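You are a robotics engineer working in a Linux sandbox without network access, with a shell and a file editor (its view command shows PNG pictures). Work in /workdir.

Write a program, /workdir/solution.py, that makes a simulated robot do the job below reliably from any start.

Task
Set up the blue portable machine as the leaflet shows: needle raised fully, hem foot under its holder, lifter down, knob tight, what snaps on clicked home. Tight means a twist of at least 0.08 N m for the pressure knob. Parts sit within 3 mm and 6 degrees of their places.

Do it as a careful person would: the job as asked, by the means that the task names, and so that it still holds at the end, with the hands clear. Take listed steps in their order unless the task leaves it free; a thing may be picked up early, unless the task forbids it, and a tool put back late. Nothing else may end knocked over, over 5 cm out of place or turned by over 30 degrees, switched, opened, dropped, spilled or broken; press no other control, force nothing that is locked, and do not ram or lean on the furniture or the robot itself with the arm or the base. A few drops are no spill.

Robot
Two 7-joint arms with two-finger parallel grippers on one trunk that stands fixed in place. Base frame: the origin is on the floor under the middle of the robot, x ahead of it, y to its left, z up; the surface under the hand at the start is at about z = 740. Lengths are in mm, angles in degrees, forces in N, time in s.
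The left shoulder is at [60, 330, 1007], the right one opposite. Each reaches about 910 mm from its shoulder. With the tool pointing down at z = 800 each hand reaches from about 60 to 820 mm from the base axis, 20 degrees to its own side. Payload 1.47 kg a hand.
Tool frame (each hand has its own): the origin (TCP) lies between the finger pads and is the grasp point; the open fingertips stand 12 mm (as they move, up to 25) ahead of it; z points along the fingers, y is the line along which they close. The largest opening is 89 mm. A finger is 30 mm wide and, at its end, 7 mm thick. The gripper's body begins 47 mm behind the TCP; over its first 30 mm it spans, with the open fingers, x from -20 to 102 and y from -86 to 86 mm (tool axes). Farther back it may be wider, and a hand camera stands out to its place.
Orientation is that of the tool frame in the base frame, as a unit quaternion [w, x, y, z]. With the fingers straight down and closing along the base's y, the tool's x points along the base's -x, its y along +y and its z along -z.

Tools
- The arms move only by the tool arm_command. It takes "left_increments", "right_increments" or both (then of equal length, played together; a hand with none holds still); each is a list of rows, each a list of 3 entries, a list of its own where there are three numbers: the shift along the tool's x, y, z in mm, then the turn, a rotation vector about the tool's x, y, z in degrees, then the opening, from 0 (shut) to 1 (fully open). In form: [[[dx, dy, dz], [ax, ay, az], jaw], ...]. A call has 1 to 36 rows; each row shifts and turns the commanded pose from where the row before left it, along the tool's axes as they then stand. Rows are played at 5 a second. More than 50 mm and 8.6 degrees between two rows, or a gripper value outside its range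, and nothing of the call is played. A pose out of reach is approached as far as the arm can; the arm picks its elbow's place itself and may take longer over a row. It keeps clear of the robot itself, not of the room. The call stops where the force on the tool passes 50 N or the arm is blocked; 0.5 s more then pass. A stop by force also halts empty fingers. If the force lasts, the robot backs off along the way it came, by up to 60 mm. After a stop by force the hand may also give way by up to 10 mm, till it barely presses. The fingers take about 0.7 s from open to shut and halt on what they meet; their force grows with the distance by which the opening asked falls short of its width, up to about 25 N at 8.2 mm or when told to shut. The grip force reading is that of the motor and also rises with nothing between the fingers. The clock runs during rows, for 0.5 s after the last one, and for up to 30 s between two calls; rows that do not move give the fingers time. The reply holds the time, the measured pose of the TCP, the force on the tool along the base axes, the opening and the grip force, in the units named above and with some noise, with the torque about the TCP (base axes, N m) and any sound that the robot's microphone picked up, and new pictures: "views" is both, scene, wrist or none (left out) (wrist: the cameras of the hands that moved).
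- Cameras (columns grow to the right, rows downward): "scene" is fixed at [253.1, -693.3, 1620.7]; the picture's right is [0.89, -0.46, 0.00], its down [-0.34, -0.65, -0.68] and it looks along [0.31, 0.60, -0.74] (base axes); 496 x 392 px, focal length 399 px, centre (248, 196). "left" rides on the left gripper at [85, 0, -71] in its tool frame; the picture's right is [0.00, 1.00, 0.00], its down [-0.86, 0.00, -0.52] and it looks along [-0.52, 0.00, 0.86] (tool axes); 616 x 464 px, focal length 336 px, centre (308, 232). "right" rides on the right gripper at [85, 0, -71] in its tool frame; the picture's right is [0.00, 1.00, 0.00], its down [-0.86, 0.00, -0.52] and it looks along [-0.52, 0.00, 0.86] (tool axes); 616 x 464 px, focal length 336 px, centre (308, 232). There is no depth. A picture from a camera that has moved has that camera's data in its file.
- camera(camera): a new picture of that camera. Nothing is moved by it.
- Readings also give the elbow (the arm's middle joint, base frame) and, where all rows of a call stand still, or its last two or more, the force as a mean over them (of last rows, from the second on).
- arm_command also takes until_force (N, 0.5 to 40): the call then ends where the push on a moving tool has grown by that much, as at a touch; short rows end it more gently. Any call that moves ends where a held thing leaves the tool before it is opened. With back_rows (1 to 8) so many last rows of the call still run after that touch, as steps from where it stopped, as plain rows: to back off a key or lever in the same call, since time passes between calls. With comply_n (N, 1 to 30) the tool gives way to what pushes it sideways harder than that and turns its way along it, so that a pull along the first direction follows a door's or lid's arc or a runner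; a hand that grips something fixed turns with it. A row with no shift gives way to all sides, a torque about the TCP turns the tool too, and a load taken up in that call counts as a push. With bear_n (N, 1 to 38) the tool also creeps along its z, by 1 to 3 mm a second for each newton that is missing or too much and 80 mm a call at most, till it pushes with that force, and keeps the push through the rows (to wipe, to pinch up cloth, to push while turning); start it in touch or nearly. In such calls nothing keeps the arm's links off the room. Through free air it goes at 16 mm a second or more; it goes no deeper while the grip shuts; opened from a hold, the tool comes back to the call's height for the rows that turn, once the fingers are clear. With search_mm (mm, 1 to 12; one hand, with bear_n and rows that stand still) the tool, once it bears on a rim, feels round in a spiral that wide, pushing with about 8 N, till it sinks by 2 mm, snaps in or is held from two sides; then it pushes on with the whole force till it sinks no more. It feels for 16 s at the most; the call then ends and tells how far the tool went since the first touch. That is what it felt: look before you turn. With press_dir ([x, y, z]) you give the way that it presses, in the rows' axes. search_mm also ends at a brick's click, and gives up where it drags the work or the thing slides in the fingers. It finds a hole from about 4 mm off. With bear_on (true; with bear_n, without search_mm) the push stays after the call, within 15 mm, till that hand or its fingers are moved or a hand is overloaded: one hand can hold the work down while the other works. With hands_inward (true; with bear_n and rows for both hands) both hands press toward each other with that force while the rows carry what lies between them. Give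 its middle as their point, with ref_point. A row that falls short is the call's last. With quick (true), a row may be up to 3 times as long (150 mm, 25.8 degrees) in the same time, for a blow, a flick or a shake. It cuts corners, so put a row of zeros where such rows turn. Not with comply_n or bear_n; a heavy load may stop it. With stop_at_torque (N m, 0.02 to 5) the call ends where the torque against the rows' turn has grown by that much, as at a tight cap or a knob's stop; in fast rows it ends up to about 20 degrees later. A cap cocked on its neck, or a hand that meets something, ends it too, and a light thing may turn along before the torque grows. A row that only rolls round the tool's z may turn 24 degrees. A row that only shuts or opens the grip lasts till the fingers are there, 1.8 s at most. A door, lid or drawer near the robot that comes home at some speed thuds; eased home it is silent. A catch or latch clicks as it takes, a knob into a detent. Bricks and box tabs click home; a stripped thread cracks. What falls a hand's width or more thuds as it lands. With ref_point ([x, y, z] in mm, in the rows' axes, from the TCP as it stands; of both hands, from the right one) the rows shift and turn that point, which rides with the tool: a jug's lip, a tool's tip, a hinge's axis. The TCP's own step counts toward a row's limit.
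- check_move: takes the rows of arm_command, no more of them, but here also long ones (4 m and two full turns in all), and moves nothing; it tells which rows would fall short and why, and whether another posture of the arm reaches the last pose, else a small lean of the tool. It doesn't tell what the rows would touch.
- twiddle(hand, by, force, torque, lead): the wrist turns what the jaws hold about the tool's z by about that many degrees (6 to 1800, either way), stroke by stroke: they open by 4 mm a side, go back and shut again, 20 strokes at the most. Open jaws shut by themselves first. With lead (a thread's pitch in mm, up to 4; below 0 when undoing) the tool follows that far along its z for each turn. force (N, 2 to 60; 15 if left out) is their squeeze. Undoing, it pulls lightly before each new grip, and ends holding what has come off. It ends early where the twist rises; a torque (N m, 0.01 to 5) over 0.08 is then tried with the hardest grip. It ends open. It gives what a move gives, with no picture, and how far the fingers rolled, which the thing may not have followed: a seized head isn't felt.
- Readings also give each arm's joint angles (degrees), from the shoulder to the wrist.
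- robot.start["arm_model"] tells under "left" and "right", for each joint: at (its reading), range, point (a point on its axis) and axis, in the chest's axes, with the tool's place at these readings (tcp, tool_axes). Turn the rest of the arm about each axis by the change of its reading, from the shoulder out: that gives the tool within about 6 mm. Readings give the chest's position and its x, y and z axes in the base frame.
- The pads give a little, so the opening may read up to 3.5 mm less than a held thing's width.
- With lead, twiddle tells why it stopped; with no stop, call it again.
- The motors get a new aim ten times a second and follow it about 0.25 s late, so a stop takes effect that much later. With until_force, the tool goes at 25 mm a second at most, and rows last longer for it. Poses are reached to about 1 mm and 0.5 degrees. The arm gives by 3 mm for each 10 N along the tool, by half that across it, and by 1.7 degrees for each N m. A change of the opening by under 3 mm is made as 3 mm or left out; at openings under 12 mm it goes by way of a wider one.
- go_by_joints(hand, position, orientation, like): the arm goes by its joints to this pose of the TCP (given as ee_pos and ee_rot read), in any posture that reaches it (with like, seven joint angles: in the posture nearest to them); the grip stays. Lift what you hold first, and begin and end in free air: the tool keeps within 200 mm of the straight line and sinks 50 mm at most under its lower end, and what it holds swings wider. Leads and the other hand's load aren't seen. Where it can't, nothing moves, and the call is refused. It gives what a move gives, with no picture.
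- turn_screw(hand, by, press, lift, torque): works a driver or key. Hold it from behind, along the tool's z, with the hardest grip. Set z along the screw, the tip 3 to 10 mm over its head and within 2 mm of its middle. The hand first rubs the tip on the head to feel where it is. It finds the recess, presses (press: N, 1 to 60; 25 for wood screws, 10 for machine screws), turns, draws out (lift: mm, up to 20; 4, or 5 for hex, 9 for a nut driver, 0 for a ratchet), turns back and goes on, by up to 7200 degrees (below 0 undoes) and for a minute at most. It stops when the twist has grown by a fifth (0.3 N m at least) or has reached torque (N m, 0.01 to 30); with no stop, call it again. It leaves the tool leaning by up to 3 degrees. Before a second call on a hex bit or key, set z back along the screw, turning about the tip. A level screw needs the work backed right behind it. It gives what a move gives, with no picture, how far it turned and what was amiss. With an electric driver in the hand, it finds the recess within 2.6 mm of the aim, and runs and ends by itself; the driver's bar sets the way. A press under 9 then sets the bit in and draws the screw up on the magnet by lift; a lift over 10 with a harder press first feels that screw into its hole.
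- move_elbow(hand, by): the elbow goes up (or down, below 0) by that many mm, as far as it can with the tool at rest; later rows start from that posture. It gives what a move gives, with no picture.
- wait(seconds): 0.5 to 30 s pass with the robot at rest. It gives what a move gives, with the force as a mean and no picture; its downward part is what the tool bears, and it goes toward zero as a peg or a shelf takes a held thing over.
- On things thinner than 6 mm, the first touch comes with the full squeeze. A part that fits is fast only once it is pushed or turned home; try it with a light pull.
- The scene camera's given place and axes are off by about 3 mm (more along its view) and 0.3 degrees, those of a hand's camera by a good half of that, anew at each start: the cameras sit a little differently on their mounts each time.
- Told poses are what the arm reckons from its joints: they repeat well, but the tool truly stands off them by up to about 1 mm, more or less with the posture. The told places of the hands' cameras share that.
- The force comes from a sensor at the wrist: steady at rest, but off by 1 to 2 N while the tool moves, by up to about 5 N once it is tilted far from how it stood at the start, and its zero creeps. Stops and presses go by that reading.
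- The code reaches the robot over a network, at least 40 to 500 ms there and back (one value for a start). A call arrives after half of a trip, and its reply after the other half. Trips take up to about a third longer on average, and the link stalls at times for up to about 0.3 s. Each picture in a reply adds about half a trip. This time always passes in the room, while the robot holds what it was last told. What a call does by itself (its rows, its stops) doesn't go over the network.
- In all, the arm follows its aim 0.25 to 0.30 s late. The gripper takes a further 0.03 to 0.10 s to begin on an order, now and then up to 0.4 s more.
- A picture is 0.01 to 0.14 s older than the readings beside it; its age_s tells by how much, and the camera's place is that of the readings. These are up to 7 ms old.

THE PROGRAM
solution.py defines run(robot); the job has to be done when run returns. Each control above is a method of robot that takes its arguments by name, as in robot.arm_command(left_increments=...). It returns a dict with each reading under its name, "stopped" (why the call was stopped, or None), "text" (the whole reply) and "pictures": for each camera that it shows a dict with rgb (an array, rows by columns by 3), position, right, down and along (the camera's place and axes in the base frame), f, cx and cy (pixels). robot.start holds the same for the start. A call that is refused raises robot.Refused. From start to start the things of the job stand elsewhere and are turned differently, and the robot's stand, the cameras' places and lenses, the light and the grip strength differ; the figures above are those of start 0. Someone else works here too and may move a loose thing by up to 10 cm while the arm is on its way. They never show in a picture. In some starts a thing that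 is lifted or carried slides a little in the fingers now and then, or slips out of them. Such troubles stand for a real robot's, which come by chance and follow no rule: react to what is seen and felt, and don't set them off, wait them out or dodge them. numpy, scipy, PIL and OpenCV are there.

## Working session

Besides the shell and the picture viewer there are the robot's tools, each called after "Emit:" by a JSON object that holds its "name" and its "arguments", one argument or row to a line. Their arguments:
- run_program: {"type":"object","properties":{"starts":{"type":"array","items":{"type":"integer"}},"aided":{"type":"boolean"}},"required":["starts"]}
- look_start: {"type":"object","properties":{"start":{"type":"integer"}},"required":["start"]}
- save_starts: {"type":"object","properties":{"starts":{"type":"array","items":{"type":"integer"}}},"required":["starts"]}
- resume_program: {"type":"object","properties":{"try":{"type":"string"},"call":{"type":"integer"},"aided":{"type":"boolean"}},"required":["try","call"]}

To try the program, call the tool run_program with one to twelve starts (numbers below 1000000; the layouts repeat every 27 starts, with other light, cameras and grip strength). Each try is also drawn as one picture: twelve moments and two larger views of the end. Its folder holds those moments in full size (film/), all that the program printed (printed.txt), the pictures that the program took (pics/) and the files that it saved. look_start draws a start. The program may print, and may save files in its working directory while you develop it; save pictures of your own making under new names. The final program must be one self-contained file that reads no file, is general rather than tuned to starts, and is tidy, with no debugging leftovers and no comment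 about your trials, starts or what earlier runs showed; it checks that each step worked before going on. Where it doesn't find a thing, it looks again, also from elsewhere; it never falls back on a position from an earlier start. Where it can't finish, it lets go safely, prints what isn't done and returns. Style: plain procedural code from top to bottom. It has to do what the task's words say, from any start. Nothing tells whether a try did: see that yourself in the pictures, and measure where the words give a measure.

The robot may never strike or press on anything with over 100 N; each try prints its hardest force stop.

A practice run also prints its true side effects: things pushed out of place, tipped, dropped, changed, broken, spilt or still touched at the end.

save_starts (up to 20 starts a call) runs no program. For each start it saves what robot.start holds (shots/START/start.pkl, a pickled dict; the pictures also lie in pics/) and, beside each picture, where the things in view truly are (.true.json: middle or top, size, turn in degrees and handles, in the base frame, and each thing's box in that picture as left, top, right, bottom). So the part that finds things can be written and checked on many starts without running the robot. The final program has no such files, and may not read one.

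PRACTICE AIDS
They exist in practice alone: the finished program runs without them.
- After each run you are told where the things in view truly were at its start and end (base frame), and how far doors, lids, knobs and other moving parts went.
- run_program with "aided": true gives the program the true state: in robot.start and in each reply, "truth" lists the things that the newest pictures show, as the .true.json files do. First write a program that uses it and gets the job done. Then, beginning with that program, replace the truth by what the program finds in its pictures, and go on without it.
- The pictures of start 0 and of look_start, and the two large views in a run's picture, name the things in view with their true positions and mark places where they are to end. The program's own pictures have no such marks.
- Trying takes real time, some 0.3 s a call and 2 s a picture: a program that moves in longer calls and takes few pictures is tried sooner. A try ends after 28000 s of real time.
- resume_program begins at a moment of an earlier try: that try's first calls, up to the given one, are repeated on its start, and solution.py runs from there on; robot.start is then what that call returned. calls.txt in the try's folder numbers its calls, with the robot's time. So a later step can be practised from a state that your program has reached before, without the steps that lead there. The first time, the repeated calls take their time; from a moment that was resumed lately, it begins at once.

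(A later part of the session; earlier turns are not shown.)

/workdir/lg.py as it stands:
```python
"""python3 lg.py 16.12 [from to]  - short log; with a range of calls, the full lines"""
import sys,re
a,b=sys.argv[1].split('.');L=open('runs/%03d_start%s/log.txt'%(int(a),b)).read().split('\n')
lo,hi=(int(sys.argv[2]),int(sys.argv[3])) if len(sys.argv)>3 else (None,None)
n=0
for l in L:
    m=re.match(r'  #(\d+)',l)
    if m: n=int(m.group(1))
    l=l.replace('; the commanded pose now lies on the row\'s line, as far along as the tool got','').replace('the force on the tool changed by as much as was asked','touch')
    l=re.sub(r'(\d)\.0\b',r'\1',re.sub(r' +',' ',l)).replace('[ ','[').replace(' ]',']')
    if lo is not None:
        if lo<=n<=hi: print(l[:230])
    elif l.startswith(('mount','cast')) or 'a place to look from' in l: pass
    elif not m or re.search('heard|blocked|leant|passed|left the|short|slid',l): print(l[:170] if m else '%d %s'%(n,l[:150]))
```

```bash
cd /workdir && python3 lg.py 17.2 0 99; python3 lg.py 18.2 0 99 | paste - - | cut -c1-200
```

```text
 #1 t83 r [637.8 -235.9 1009.4] F [-0.7 -0.1 2.6] tz -0.01 w 19.6 bear_n=1 
 #2 t85 r [637.9 -235.9 1009.4] F [0.6 -0.6 0.8] tz 0.07 w 19.6 bear_n=1 
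 #3 t86 r [638. -235.9 1009.4] F [-0.1 0.1 0.2] tz -0.01 w 28.1 
 #4 t88 r [638.4 -235.6 1013.5] F [-0.5 -0.1 0.2] tz 0.00 w 28.1 
 #5 t89 r [638.3 -236.1 1019.] F [0. -0.7 0.1] tz 0.01 w 28.1 
 #6 t90 r [638.3 -235.9 1023.3] F [0.1 0.2 0.2] tz 0.00 w 28.1 

 #1 t192 r [651.3 -12.2 1016.3] F [-4.1 -2.4 2.] tz -0.04 w 25.9 	 yaw -21.1 twist 0.04
 #2 t194 r [651.1 -12.3 1016.3] F [-3.8 -1.3 1.3] tz -0.05 w 25.9 	 yaw -24.2 twist 0.06
 #3 t195 r [651.1 -12.4 1016.3] F [-4. -1.6 2.] tz -0.03 w 25.9 	 yaw -27.5 twist 0.04
 #4 t196 r [651. -12.5 1016.3] F [-3.6 -1.9 2.] tz -0.05 w 25.9 	 yaw -30.2 twist 0.05
 #5 t198 r [650.9 -12.8 1016.3] F [-3.6 -1.3 1.3] tz -0.02 w 25.9 	 yaw -33.4 twist 0.02
 #6 t199 r [651.2 -12.6 1016.4] F [-4.1 -1.3 2.1] tz -0.03 w 25.9 	 yaw -27.3 twist 0.04
 #7 t201 r [651.2 -12.4 1016.3] F [-3.7 -1.9 2.1] tz 0.01 w 25.9 	 yaw -21.4 twist -0.02
 #8 t202 r [651.2 -12. 1016.] F [-3.6 -1.7 1.] tz 0.01 w 25.9 	 yaw -15.6 twist -0.01
 #9 t204 r [651.1 -11.8 1016.] F [-2.3 -0.8 -0.1] tz 0.02 w 25.9 	 yaw -9.4 twist -0.02
 #10 t205 r [651.4 -11.5 1016.] F [-2.5 -1.7 0.4] tz -0.02 w 25.9 	 yaw -3.3 twist 0.02
 #11 t206 r [651.7 -11.4 1016.2] F [-4.1 -2. 0.9] tz 0.01 w 25.9 	 yaw 2.9 twist -0.01
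[{'name': 'pressure knob', 'centre': [649, -11, 992], 'size': [26, 26, 16], 'yaw': -10, 'tilt': 0, 'foot_top_z': [984, 1000]}]	 #12 t208 r [651.6 -11.5 1016.2] F [-2.8 -2.3 0.6] tz -0.04 w 25.9 
 yaw -2.8 twist 0.04	 #13 t210 r [651.5 -11.8 1016.2] F [-2.3 -2. 0.1] tz -0.02 w 25.9 
 yaw -9.1 twist 0.03	 #14 t211 r [651.6 -11.9 1016.1] F [-3.1 -2.7 -0.1] tz -0.00 w 25.9 
 yaw -14.9 twist 0.01	 #15 t213 r [651.5 -12.1 1016.1] F [-3.6 -2.7 0.3] tz -0.03 w 25.6 
 yaw -21.2 twist 0.03	 #16 t214 r [651.5 -12.4 1016.1] F [-3.8 -3. 0.6] tz -0.03 w 25.6 
 yaw -26.9 twist 0.03	 #17 t216 r [651.2 -12.6 1016.2] F [-3.5 -2.4 1.2] tz -0.03 w 25.6 
 yaw -32.8 twist 0.04	 #18 t217 r [651.2 -12.8 1016.2] F [-4.1 -2.9 1.9] tz -0.06 w 25.6 
 yaw -39.1 twist 0.07	 #19 t219 r [651.2 -13. 1016.2] F [-4.2 -3.3 2.1] tz -0.07 w 25.6 
 yaw -45 twist 0.08	
```

```bash
cd /workdir && wc src/*.py && cat src/a_*.py src/b_*.py src/c_*.py
```

```text
   82   223  1675 src/a_base.py
  142  1097  6855 src/b_arm.py
  104   687  4816 src/c_edges.py
  246  1352 10880 src/d_move.py
   39   415  2612 src/e_world.py
   71   509  3722 src/f_camera.py
   63   627  4438 src/g_parts.py
  184  1458 10009 src/h_find.py
  127   689  5266 src/i_look.py
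  181  1239  8993 src/j_grip.py
  210  1218  9184 src/k_place.py
   87   501  3853 src/l_controls.py
   88   538  4319 src/m_job.py
 1624 10553 76622 total
import heapq

import cv2
import numpy as np
from scipy.spatial.transform import Rotation

X, Y, Z = np.eye(3)
HANDS = ('left', 'right')
TABLE = 740.0
S = {}


class Trouble(Exception):
    """A step did not work out; the text says what was seen or felt."""


class Moved(Trouble):
    """The machine has to be found anew."""


# ---------------------------------------------------------------- poses

def vec(*v):
    return np.array(v, float)


def unit(v):
    return np.asarray(v, float) / np.linalg.norm(v)


def turn(axis, deg):
    return Rotation.from_rotvec(unit(axis) * np.radians(deg)).as_matrix()


def pose(p=(0, 0, 0), R=np.eye(3)):
    T = np.eye(4)
    T[:3, :3], T[:3, 3] = R, p
    return T


def flat(x, y, z, yaw=0.0):
    return pose((x, y, z), turn(Z, yaw))


def inv(T):
    return pose(-T[:3, :3].T @ T[:3, 3], T[:3, :3].T)


def at(T, p):
    return np.asarray(p, float) @ T[:3, :3].T + T[:3, 3]


def shifted(T, d):
    return pose(T[:3, 3] + d, T[:3, :3])


def swung(T, point, axis, deg):
    R = turn(axis, deg)
    return pose(point - R @ point, R) @ T


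def rotvec(R):
    return np.degrees(Rotation.from_matrix(R).as_rotvec())


def nudge(x):
    """A pose from a shift (mm) and a rotation vector (degrees)."""
    return pose(x[:3], Rotation.from_rotvec(np.radians(x[3:6])).as_matrix())


def yaw_of(T):
    return np.degrees(np.arctan2(T[1, 0], T[0, 0]))


def wrap(deg):
    return (deg + 180) % 360 - 180


def aim(heading, lean, roll=180):
    """Tool axes: fingers leaning from straight down toward the heading; roll 180 has the camera on top."""
    return turn(Z, heading) @ turn(Y, -lean) @ np.diag([-1.0, 1.0, -1.0]) @ turn(Z, roll)


# ---------------------------------------------------------------- the arms' geometry

LOW = vec(-175, -116, -175, -3, -175, -95, -175)
HIGH = vec(175, 118, 175, 181, 175, 178, 175)
SHOULDER = {'left': vec(60, 330, 1007), 'right': vec(60, -330, 1007)}
SENSE = {'left': vec(-1, 1, -1, 1, -1, 1, -1), 'right': np.ones(7)}
UPPER, FORE, PALM = vec(52.5, 0, 293), vec(-77.5, 0, 342.5), vec(-76, 0, 246.8)
FLIP = np.diag([-1.0, -1.0, 1.0])
WIDEST = 88.7
FINGERS, ARM = 14, 10
NEVER = 1000


def spin(axis, angles):
    i, j = (0, 1) if axis == 'z' else (2, 0)
    R = np.zeros(np.shape(angles) + (3, 3)) + np.eye(3)
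    R[..., i, i] = R[..., j, j] = np.cos(angles)
    R[..., j, i] = np.sin(angles)
    R[..., i, j] = -np.sin(angles)
    return R


def links(hand, joints):
    """Elbow, wrist, tool and joint axes for rows of joint angles."""
    a = np.radians(np.atleast_2d(joints) * SENSE[hand])
    R, axes, frames = np.eye(3), [], []
    for k, axis in enumerate('zyzyzyz'):
        R = R @ spin(axis, a[:, k])
        frames.append(R)
        axes.append(R[:, :, 2 if axis == 'z' else 1] * SENSE[hand][k])
    elbow = SHOULDER[hand] + frames[2] @ UPPER
    wrist = elbow + frames[3] @ FORE
    tcp = wrist + frames[5] @ PALM
    pivots = [SHOULDER[hand] + 0 * tcp] * 3 + [elbow, wrist, wrist, tcp]
    return dict(elbow=elbow, wrist=wrist, p=tcp, R=R @ FLIP, axes=np.stack(axes, 1), pivots=np.stack(pivots, 1))


def tool_pose(hand, joints):
    arm = links(hand, joints)
    return pose(arm['p'][0], arm['R'][0])


def postures(hand, T, step=4.0):
    """Rows of joint angles that put the tool at T, one for each angle of the last joint and each branch."""
    last = np.arange(-170, 171, step)
    R6 = T[:3, :3] @ FLIP @ spin('z', -np.radians(last * SENSE[hand][6]))
    span = T[:3, 3] - R6 @ PALM - SHOULDER[hand]
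    d = np.linalg.norm(span, axis=1, keepdims=True)
    u, la, lb = span / d, np.linalg.norm(UPPER), np.linalg.norm(FORE)
    out = []
    with np.errstate(invalid='ignore', divide='ignore'):
        a4 = np.arccos((d[:, 0] ** 2 - la ** 2 - lb ** 2) / (2 * la * lb))
        a4 += np.arctan2(UPPER[0], UPPER[2]) - np.arctan2(FORE[0], FORE[2])
        local = (spin('y', -a4) @ UPPER + FORE) / d
        ux, uz = np.sum(u * R6[:, :, 0], 1), np.sum(u * R6[:, :, 2], 1)
        for bend in (1, -1):
            a6 = np.arctan2(-ux, uz) + bend * np.arccos(local[:, 2] / np.hypot(ux, uz))
            R5 = R6 @ spin('y', -a6)
            v = np.einsum('nij,ni->nj', R5, u) * np.sign(local[:, :1])
            a5 = -np.arctan2(v[:, 1], v[:, 0])
            R3 = R5 @ spin('z', -a5) @ spin('y', -a4)
            for s in (1, -1):
                a1, a3 = np.arctan2(s * R3[:, 1, 2], s * R3[:, 0, 2]), np.arctan2(s * R3[:, 2, 1], -s * R3[:, 2, 0])
                q = np.degrees(np.c_[a1, s * np.arccos(R3[:, 2, 2]), a3, a4, a5, a6]) * SENSE[hand][:6]
                out.append(np.c_[wrap(q), last])
        q = np.vstack(out)
        return q[np.all((q > LOW) & (q < HIGH), 1)]


def between(A, B, step, degrees):
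    """Poses along the straight way from A to B, with B and without A."""
    rv = rotvec(A[:3, :3].T @ B[:3, :3])
    d = B[:3, 3] - A[:3, 3]
    n = int(max(np.linalg.norm(d) / step, np.linalg.norm(rv) / degrees)) + 1
    return [shifted(A @ nudge(np.r_[0, 0, 0, rv * k / n]), d * k / n) for k in range(1, n + 1)]


def follow(hand, joints, T):
    """The least change of the joints that takes the tool to a nearby pose, and what it then misses by."""
    for _ in range(3):
        arm = links(hand, joints)
        miss = np.c_[T[:3, 3] - arm['p'], 200 * np.radians(rotvec(T[:3, :3] @ arm['R'].transpose(0, 2, 1)))]
        J = np.concatenate([np.cross(arm['axes'], arm['p'][:, None] - arm['pivots']), 200 * arm['axes']], 2)
        step = J @ np.linalg.solve(J.transpose(0, 2, 1) @ J + 4 * np.eye(6), miss[..., None])
        joints = joints + np.clip(np.degrees(step[..., 0]), -25, 25)
    return joints, np.linalg.norm(miss, axis=1)


def tip_depth(width):
    """How far the fingertips stand ahead of the tool's origin at this opening."""
    return np.sqrt(55.0 ** 2 - (width / 2 - 8.9) ** 2) - 30.0


def hand_balls(width):
    """The hand as balls (x, y, z, radius) in the tool's frame; the first ones are the fingers."""
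    w, tip = width / 2, tip_depth(width)
    half = [(x, w + 4, tip - 4, 4) for x in (-11, 0, 11)]
    half += [(x, w + 6, tip - z, 6) for x in (-9, 9) for z in (14, 26)]
    half += [(x, w + 10, tip - 42, 11) for x in (-7, 7)]
    half += [(0, w + 26, tip - 56, 17), (0, w + 30, tip - 72, 17), (0, 28, -75, 29), (0, 18, -115, 39)]
    balls = [(x, s * y, z, r) for x, y, z, r in half for s in (1, -1)]
    balls += [(-42, y, z, 17) for y in (-18, 18) for z in (-93, -112)]
    return np.array(balls + [(87, 0, -81, 24), (58, 0, -108, 18), (0, 0, -160, 44), (0, 0, -205, 48), (0, 0, -245, 52)])


def arm_balls(hand, joints, width, load=()):
    """Centres of the balls of hand, load and arm for rows of joint angles, and their radii."""
    arm = links(hand, joints)
    tool = np.vstack([np.reshape(load, (-1, 4)), hand_balls(width)])
    centres = [np.einsum('nij,kj->nki', arm['R'], tool[:, :3]) + arm['p'][:, None]]
    forearm = arm['axes'][:, 4] * SENSE[hand][4]
    centres += [(arm['wrist'] - k * forearm)[:, None] for k in (0, 50, 100, 160, 220, 290)] + [arm['elbow'][:, None]]
    return np.concatenate(centres, 1), np.r_[tool[:, 3], 58, 60, 60, 58, 60, 70, 85]


def block(T, x0, x1, y0, y1, z0, z1):
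    return inv(T @ flat((x0 + x1) / 2, (y0 + y1) / 2, (z0 + z1) / 2)), vec(x1 - x0, y1 - y0, z1 - z0) / 2


def gaps(centres, radii, blocks):
    """Each ball's distance from the nearest block."""
    gap = np.full(centres.shape[:-1], 500.0)
    for back, half in blocks:
        d = np.abs(at(back, centres)) - half
        gap = np.minimum(gap, np.linalg.norm(np.maximum(d, 0), axis=-1) + np.minimum(d.max(-1), 0))
    return gap - radii


def strain(hand, joints):
    """How awkward postures are: near the joints' ends, stretched out, folded up, with a straight wrist, or with the elbow low or aside."""
    arm = links(hand, joints)
    spare = np.minimum(joints - LOW, HIGH - joints)
    cost = np.sum(np.maximum(0, 25 - spare) ** 2, 1) * 0.2 + NEVER * (spare.min(1) < 3) + 0.15 * np.maximum(0, 20 - np.abs(joints[:, 5])) ** 2
    upper, span = arm['elbow'] - SHOULDER[hand], arm['wrist'] - SHOULDER[hand]
    length = np.linalg.norm(span, axis=1)
    cost += 0.08 * np.maximum(0, length - 610) ** 2 + 0.02 * np.maximum(0, 300 - length) ** 2 + NEVER * ((length > 646) | (length < 205))
    side = np.cross(span, Z)
    cost += 0.15 * np.abs(np.sum(upper * side, 1)) / (np.linalg.norm(side, axis=1) + 1)
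    cost += 0.3 * np.maximum(0, 60 - upper[:, 2]) + np.maximum(0, np.abs(joints[:, 0]) - 90)
    return cost + 0.15 * (np.abs(joints[:, 2]) + 0.5 * np.abs(joints[:, 4]))


# ---------------------------------------------------------------- edge models in pictures

def project(pic, points):
    c = (np.asarray(points, float) - pic['T'][:3, 3]) @ pic['T'][:3, :3]
    return c[..., :2] / np.maximum(c[..., 2:], 1) * pic['f'] + pic['centre']


def on_level(pic, uv, z):
    """Where the rays through these pixels meet the level z."""
    uv = (np.asarray(uv, float) - pic['centre']) / pic['f']
    d = np.concatenate([uv, np.ones(uv.shape[:-1] + (1,))], -1) @ pic['T'][:3, :3].T
    return pic['T'][:3, 3] + d * ((z - pic['T'][2, 3]) / np.minimum(d[..., 2:], -1e-3))


def sample(image, uv, how=cv2.INTER_LINEAR):
    uv = np.asarray(uv, np.float32)
    n = uv.size // 2
    grid = np.resize(uv.reshape(-1, 2), (-(-n // 512) * 512, 2)).reshape(-1, 512, 2)
    out = cv2.remap(image, grid, None, how, borderMode=cv2.BORDER_REPLICATE)
    return out.reshape((-1,) + image.shape[2:])[:n].reshape(uv.shape[:-1] + image.shape[2:])


def shows(pic, points):
    """Which points lie in the picture and are not masked."""
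    uv = project(pic, points)
    inside = np.all((uv > 3) & (uv < np.array(pic['rgb'].shape[1::-1]) - 4), -1)
    return inside & (sample(pic['hidden'], uv, cv2.INTER_NEAREST) == 0)


def arc(centre, r, n=36, start=0, end=360, u=X, v=Y):
    """Edge points on a circle; each row holds a point and the edge's direction there."""
    a = np.radians(start + (np.arange(n) + 0.5) * (end - start) / n)[:, None]
    return np.hstack([centre + r * (np.cos(a) * u + np.sin(a) * v), np.cos(a) * v - np.sin(a) * u])


def line(a, b, n=10):
    a, b = np.array(a, float), np.array(b, float)
    return np.hstack([a + (b - a) * (np.arange(n)[:, None] + 1) / (n + 1), np.tile(unit(b - a), (n, 1))])


def outline(corners, gap=3.0):
    ends = zip(corners, list(corners[1:]) + [corners[0]])
    return np.vstack([line(a, b, max(1, int(np.linalg.norm(np.subtract(a, b)) / gap))) for a, b in ends])


def rectangle(x0, x1, y0, y1, z, gap=3.0):
    return outline([(x0, y0, z), (x1, y0, z), (x1, y1, z), (x0, y1, z)], gap)


def placed(T, model):
    return np.hstack([at(T, model[:, :3]), model[:, 3:] @ T[:3, :3].T])


def across(pic, model):
    """Pixels of a model's points, and the picture's directions along and across the edge."""
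    uv = project(pic, model[..., :3])
    along = project(pic, model[..., :3] + 0.1 * model[..., 3:]) - uv
    along /= np.linalg.norm(along, axis=-1, keepdims=True) + 1e-9
    return uv, along, along[..., ::-1] * (-1, 1)


def nearest_edges(pic, model, reach):
    """For each model point the best edge within reach (pixels): its place, normal and strength."""
    uv, along, normal = across(pic, model)
    s = np.arange(-reach - 1, reach + 1.01, 0.25)
    grid = uv[:, None] + normal[:, None] * s[:, None]
    profile = sum(sample(pic['soft'], grid + k * along[:, None], cv2.INTER_CUBIC) for k in (-1, 0, 1)) / 3
    step = np.linalg.norm(profile[:, 4:] - profile[:, :-4], axis=2)
    s = s[2:-2]
    peak = (step[:, 1:-1] >= step[:, :-2]) & (step[:, 1:-1] >= step[:, 2:])
    score = peak * np.sqrt(step[:, 1:-1]) * np.exp(-0.5 * (s[1:-1] / reach) ** 2)
    rows, i = np.arange(len(uv)), score.argmax(1) + 1
    a, b, c = step[rows, i - 1], step[rows, i], step[rows, i + 1]
    offset = s[i] + np.clip(0.125 * (a - c) / np.minimum(a - 2 * b + c, -1e-6), -0.25, 0.25)
    shade = np.linalg.norm(profile[rows, i + 2], axis=1)
    return uv + normal * offset[:, None], normal, (score.max(1) > 0) * b / np.sqrt(shade + 30)


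def fit_edges(pics, models, spread, reaches=(4, 2.5, 1.5), start=None):
    """Fit parameters, each expected within its spread of zero, so that models(x) lie on the pictures' edges.

    Gives the parameters and the share of the visible model points that found their edge."""
    spread = np.array(spread, float)
    x = np.zeros(len(spread)) if start is None else np.array(start, float)
    for reach in reaches:
        found, visible = [], 0
        for pic, model in zip(pics, models(x)):
            uv, normal, strength = nearest_edges(pic, model, reach)
            seen = shows(pic, model[:, :3])
            found.append((uv, normal, seen & (strength > 0.35)))
            visible += seen.sum()

        def misses(x):
            return np.concatenate([np.sum((project(pic, model[ok, :3]) - uv[ok]) * normal[ok], 1)
                                   for pic, model, (uv, normal, ok) in zip(pics, models(x), found)])

        for _ in range(3):
            miss = misses(x)
            J = np.array([(misses(x + d * 0.01) - miss) / 0.01 for d in np.eye(len(x))]).T
            weight = 1 / (1 + (miss / max(0.4, reach / 4)) ** 2)
            x = x - np.linalg.solve(J.T * weight @ J + np.diag(spread ** -2.0), J.T @ (weight * miss) + x / spread ** 2)
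    return x, np.sum(np.abs(misses(x)) < 0.8) / max(visible, 12)
```

```bash
cd /workdir && cat src/d_*.py src/e_*.py
```

```text
# ---------------------------------------------------------------- moving

def note(reply):
    for hand in HANDS:
        if hand + '_ee_pos' in reply:
            w, x, y, z = reply[hand + '_ee_rot']
            S[hand].update(T=pose(reply[hand + '_ee_pos'], Rotation.from_quat([x, y, z, w]).as_matrix()),
                           joints=np.array(reply[hand + '_joint angles'], float),
                           force=np.array(reply[hand + '_ft_force'], float),
                           torque=np.array(reply[hand + '_ft_torque'], float),
                           width=float(reply[hand + '_grip_width']))
    sounds = ' '.join(reply['text'].split('heard:')[1:])
    S['clicks'] += any(word in sounds for word in ('click', 'snap', 'pop'))
    return reply


def here(hand):
    return S[hand]['T']


def other(hand):
    return HANDS[hand == 'left']


def play(hand, rows, **options):
    """Play rows of shift and turn with the opening that the hand was last told."""
    rows = [[list(map(float, r[:3])), list(map(float, r[3:])), float(S[hand]['jaw'] / WIDEST)] for r in rows]
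    for k in range(0, len(rows), 36):
        reply = note(S['robot'].arm_command(**{hand + '_increments': rows[k:k + 36]}, **options))
        if reply['stopped']:
            break
    return reply


def glide(hand, *way, step=20.0, degrees=6.0, rest=0, **options):
    """Take the tool straight through these poses; step is the length of a row."""
    rows, last = [], here(hand)
    for T in way:
        for P in between(last, T, step, degrees):
            D, last = inv(last) @ P, P
            rows.append(np.r_[D[:3, 3], rotvec(D[:3, :3])])
    return play(hand, rows + [np.zeros(6)] * rest, **options)


def go(hand, *way, **options):
    """Glide through free air."""
    reply = glide(hand, *way, **options)
    if reply['stopped']:
        raise Trouble(reply['stopped'])


def settle(hand, T):
    """Bring the tool to T within a few tenths of a millimetre."""
    for _ in range(3):
        D = inv(here(hand)) @ T
        miss = np.r_[D[:3, 3], rotvec(D[:3, :3])]
        if np.abs(miss).max() < 0.3:
            return
        if np.abs(miss).max() > 2:
            go(hand, T, step=8, rest=1)
        else:
            play(hand, [0.6 * miss, np.zeros(6)])


def feel(hand, T, force, step=3.0):
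    """Glide to T or until something is touched; tells whether it was."""
    stopped = glide(hand, T, step=step, degrees=3, until_force=force)['stopped']
    if stopped and 'force on the tool' not in stopped:
        raise Trouble(stopped)
    return bool(stopped)


def bear(hand, direction, force, rows=6, **options):
    """Push along a direction with this force."""
    return play(hand, [np.zeros(6)] * rows, bear_n=force, press_dir=(direction @ here(hand)[:3, :3]).tolist(), **options)


def lift(hand, by, step=12.0):
    go(hand, shifted(here(hand), by * Z), step=step)


def jaws(hand, width):
    S[hand]['jaw'] = min(width, WIDEST)
    play(hand, [np.zeros(6)] * 2)
    return S[hand]['width']


# ---------------------------------------------------------------- planning

def load_balls(hand):
    """What the hand holds, as balls in the tool's frame."""
    held = S[hand]['held']
    if not held:
        return []
    x, y, z = PARTS[held['kind']]['size']
    r = min(x, y, max(z / 2, 7))
    spread = [np.linspace(r - half, half - r, int(half / r + 0.9)) if half > r else [0] for half in (x, y, z / 2)]
    centres = at(inv(held['G']), [(a, b, c + z / 2) for a in spread[0] for b in spread[1] for c in spread[2]])
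    return np.c_[centres, np.full(len(centres), r * 1.15)]


def clearances(hand, joints, blocks, width, load=()):
    """For rows of joint angles, the arm's balls and each one's distance from the blocks and from the other arm at rest."""
    centres, radii = arm_balls(hand, joints, width, load)
    theirs, their_radii = arm_balls(other(hand), S[other(hand)]['home'], WIDEST)
    away = np.linalg.norm(centres[:, :, None] - theirs[0, FINGERS::2], axis=-1) - their_radii[FINGERS::2]
    return centres, np.minimum(gaps(centres, radii, blocks), away.min(2) - radii - 30)


def hand_room(way, width, blocks, fingers):
    """The least distance of the hand from the blocks at these poses; with fingers, of those too, leaving out table and trays."""
    balls = hand_balls(width)
    centres = np.array([at(T, balls[:, :3]) for T in way])
    room = gaps(centres[:, FINGERS:], balls[FINGERS:, 3], blocks).min()
    return min(room, 3 + gaps(centres[:, :FINGERS], balls[:FINGERS, 3], blocks[1 + len(S['trays']):]).min()) if fingers else room


def best_posture(hand, way, blocks):
    """The posture at the first pose from which the arm best follows the others, and how awkward that is."""
    start = postures(hand, way[0])
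    if not len(start):
        return None, np.inf
    cost = strain(hand, start) + 0.04 * np.abs(start - S[hand]['joints']).sum(1)
    cost += 0.15 * max(0, -way[-1][1, 3] * np.sign(SHOULDER[hand][1]))
    cost += 3 * np.maximum(0, 10 - clearances(hand, start, blocks, 0)[1][:, -ARM:].min(1))
    keep = np.argsort(cost)[:90:2]
    start, joints, cost, worst = start[keep], start[keep], cost[keep], 0
    for T in [way[0]] + [P for A, B in zip(way, way[1:]) for P in between(A, B, 50, 20)]:
        joints, miss = follow(hand, joints, T)
        gap = clearances(hand, joints, blocks, 0)[1][:, -ARM:].min(1)
        worst = np.maximum(worst, strain(hand, joints) + NEVER * ((miss > 1.5) | (gap < 0)) + 1.5 * np.maximum(0, 35 - gap))
    k = np.argmin(0.5 * cost + worst)
    return start[k], (0.5 * cost + worst)[k]


def choose(options, fingers=True):
    """The best of the options with its posture, or None if none will do.

    Each is a dict with hand, way, width and cost, and maybe the thing that it reaches for."""
    best, blocks = None, {}
    queue = [(option['cost'], k, False) for k, option in enumerate(options)]
    heapq.heapify(queue)
    while queue and queue[0][0] < (best['cost'] - 15 if best else NEVER):
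        cost, k, has_room = heapq.heappop(queue)
        hand, way, thing = options[k]['hand'], options[k]['way'], options[k].get('thing')
        if id(thing) not in blocks:
            blocks[id(thing)] = obstacles(thing)
        if has_room:
            joints, more = best_posture(hand, way, blocks[id(thing)])
            if cost + more < (best['cost'] if best else NEVER):
                best = dict(options[k], joints=joints, cost=cost + more)
        elif not any(hand == h and np.all(np.abs(T - way[0]) < (0.1, 0.1, 0.1, 8)) for h, T in S['refused']):
            room = hand_room(way, options[k]['width'], blocks[id(thing)], fingers)
            room = min(room, hand_room(way[:1], WIDEST, blocks[id(thing)], True)) if thing else room
            heapq.heappush(queue, (cost + 5 * max(0, 15 - room) + NEVER * (room < 2), k, True))
    return best


def stepping_stones(hand, joints):
    """Postures above and behind this one."""
    T, out = tool_pose(hand, joints), []
    inward = unit((SHOULDER[hand] - T[:3, 3]) * (1, 1, 0))
    for up, back in ((40, 0), (40, 90), (90, 0), (150, 60), (260, 60), (1120 - T[2, 3], 0), (1130 - T[2, 3], 170)):
        q = joints[None]
        for P in between(T, shifted(T, up * Z + back * inward), 40, 15):
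            q, miss = follow(hand, q, P)
        if miss[0] < 2:
            out.append(q[0])
    return out


def find_route(hand, goal, barred):
    """Postures that lead to the goal with the arm clear all the way, without the barred legs."""
    blocks, width, load, now = obstacles(), S[hand]['width'], load_balls(hand), S[hand]['joints']
    ends, room = clearances(hand, np.array([now, goal]), blocks, width, load)

    def clear(a, b):
        if any(min(np.abs(np.r_[a, b] - leg).max(), np.abs(np.r_[b, a] - leg).max()) < 3 for leg in barred):
            return False
        joints = np.linspace(a, b, int(np.abs(b - a).max() / 2) + 3)
        p = links(hand, joints)['p']
        if np.linalg.norm(p - np.linspace(p[0], p[-1], len(p)), axis=1).max() > 160 or p[:, 2].min() < min(p[0, 2], p[-1, 2]) - 30:
            return False
        centres, gap = clearances(hand, joints, blocks, width, load)
        need = np.min([room[k] - 3 + 0.08 * np.linalg.norm(centres - ends[k], axis=-1) for k in (0, 1)], 0)
        return bool(np.all(gap > np.minimum(need, 25)))

    if clear(now, goal):
        return [goal]
    rng, home = np.random.default_rng(len(barred)), S[hand]['home']
    trees = [[now]], [[goal]]
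    hints = [stepping_stones(hand, q) + [home] for q in (now, goal)]
    for n in range(2000):
        near, far = trees[n % 2], trees[1 - n % 2]
        base = near[rng.integers(len(near))][-1]
        q = base + rng.normal(size=7) * rng.choice([2, 6, 20]) + rng.uniform(0, 0.3) ** 2 * 3 * (home - base)
        q = hints[n % 2].pop(0) if hints[n % 2] else q
        path = min(near, key=lambda path: np.linalg.norm(path[-1] - q))
        if strain(hand, q[None])[0] < NEVER and clear(path[-1], q):
            near.append(path + [q])
            for rest in sorted(far, key=lambda path: np.linalg.norm(path[-1] - q))[:2]:
                if clear(q, rest[-1]):
                    stones, route = (near[-1] + rest[::-1])[::1 - 2 * (n % 2)], []
                    while len(stones) > 1:
                        stones = stones[next(k for k in range(len(stones) - 1, 0, -1) if k == 1 or clear(stones[0], stones[k])):]
                        route.append(stones[0])
                    return route
    raise Trouble('no clear way for the %s arm' % hand)


def travel(hand, goal):
    """Go by the joints to a posture; tells whether the robot would."""
    barred = []
    while len(barred) < 3:
        for joints in find_route(hand, goal, barred):
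            T = tool_pose(hand, joints)
            x, y, z, w = Rotation.from_matrix(T[:3, :3]).as_quat()
            try:
                reply = note(S['robot'].go_by_joints(hand=hand, position=T[:3, 3].tolist(), orientation=[w, x, y, z], like=joints.tolist()))
            except S['robot'].Refused:
                barred.append(np.r_[S[hand]['joints'], joints])
                break
            if reply['stopped']:
                raise Trouble(reply['stopped'])
        else:
            return True
    S['refused'].append((hand, tool_pose(hand, goal)))
    return False


def park(hand):
    if np.abs(S[hand]['joints'] - S[hand]['home']).max() > 8 and not travel(hand, S[hand]['home']):
        raise Trouble('the %s arm does not get back to its rest' % hand)


def begin_at(options, what, fingers=True):
    """Go to the first pose of the best option that the robot will go to, and give that option."""
    for _ in range(6):
        plan = choose(options, fingers)
        if plan is None:
            break
        park(other(plan['hand']))
        if travel(plan['hand'], plan['joints']):
            return plan
    raise Trouble('no arm reaches ' + what)


# ---------------------------------------------------------------- the machine and the room
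# The machine's frame has its origin on the table under the middle of the bobbin pit, x to the back, y to the left.

BED, TOP = 62.0, 237.0
STUD, WINDER = vec(56.4, 3.5, 238.8), vec(50.5, -221, 238.5)
SOCKETS = {'left': vec(56.6, -118.5, 247), 'right': vec(56.6, -172.7, 247)}
WHEEL, LIFTER = vec(55, -285, 186), vec(64, -62, 150)
BODY = [(19, 92.5, -40, 39, 120, TOP), (19, 92.5, -256, 39, 163, TOP), (8, 92.5, -262, -173, 0, 163), (24, 86, -290, -256, 155, 217),
        (-33, 97, -262, 43, 0, BED), (-37, 101, -270, 102, 0, 12), (5, 64, -75, -49, 143, 157), (42, 64, -8, 12, 70, 120)]
LEAFLET = pose((182, 0, 0), turn(Y, 35)), (0, 150, 118, 560, 0, 310)

TOP_LINES = np.vstack([line((x, -225, TOP), (x, 15, TOP), 40) for x in (18.8, 92.3)])
STUD_EDGES = arc(STUD, 8.8, 30)
WINDER_EDGES = arc(WINDER, 8.15, 28)
SOCKET_EDGES = {side: np.vstack([arc(p, 9, 30), arc(p, 3, 14)]) for side, p in SOCKETS.items()}
RECESS_EDGES = rectangle(-24.6, 24.6, -36.8, 36.8, BED, 2.5)
RING_EDGES = np.vstack([arc(vec(0, 0, 44.3), r, 44) for r in (20.7, 16.8)])
PLATE_EDGES = np.vstack([rectangle(26.4, 76, -32, 32, BED), rectangle(43.2, 45.2, -3.5, 3.5, BED, 1.2)]
                        + [rectangle(33.8, 61.2, s * 4.7, s * 7.05, BED, 2) for s in (1, -1)])
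RAIL_EDGES = np.vstack([line((x, 48, z), (x, 93, z), 16) for x, z in ((54.4, 11.8), (54.4, 15.5), (56.2, 18), (71.8, 18))]
                       + [line((57, 93.9, 18), (71, 93.9, 18), 6), line((-15, 101.4, 11.8), (85, 101.4, 11.8), 30)])
MARKS = np.vstack([TOP_LINES, STUD_EDGES, WINDER_EDGES, *SOCKET_EDGES.values(), RECESS_EDGES, RING_EDGES, PLATE_EDGES, RAIL_EDGES])


def obstacles(but=None):
    """The room as blocks; the table and the trays come first."""
    M = S['machine']
    if M is None:
        return [block(np.eye(4), 250, 1500, -1500, 1500, 0, 1020), block(np.eye(4), -500, 1500, 560, 900, 0, 2000)]
    blocks = [block(M, -900, 800, -900, 900, -200, 0)] + [block(pose(p), -70, 70, -70, 70, 0, 10) for p in S['trays']]
    room = [(-900, 800, 565, 900, 0, 1500), (400, 800, -900, 900, 0, 1500)]
    studs = [(x - 9, x + 9, y - 9, y + 9, TOP, z) for (x, y, _), z in zip([STUD, WINDER, *SOCKETS.values()], (254, 256, 247, 247))]
    blocks += [block(M, *b) for b in room + BODY + studs] + [block(M @ LEAFLET[0], *LEAFLET[1])]
    things = [(t['kind'], t['T']) for t in S['things'] if t is not but] + [(kind, M @ T) for kind, T in S['fitted']]
    for kind, T in things:
        blocks += [block(T, *box) for box in PARTS[kind]['boxes']]
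    return blocks
```

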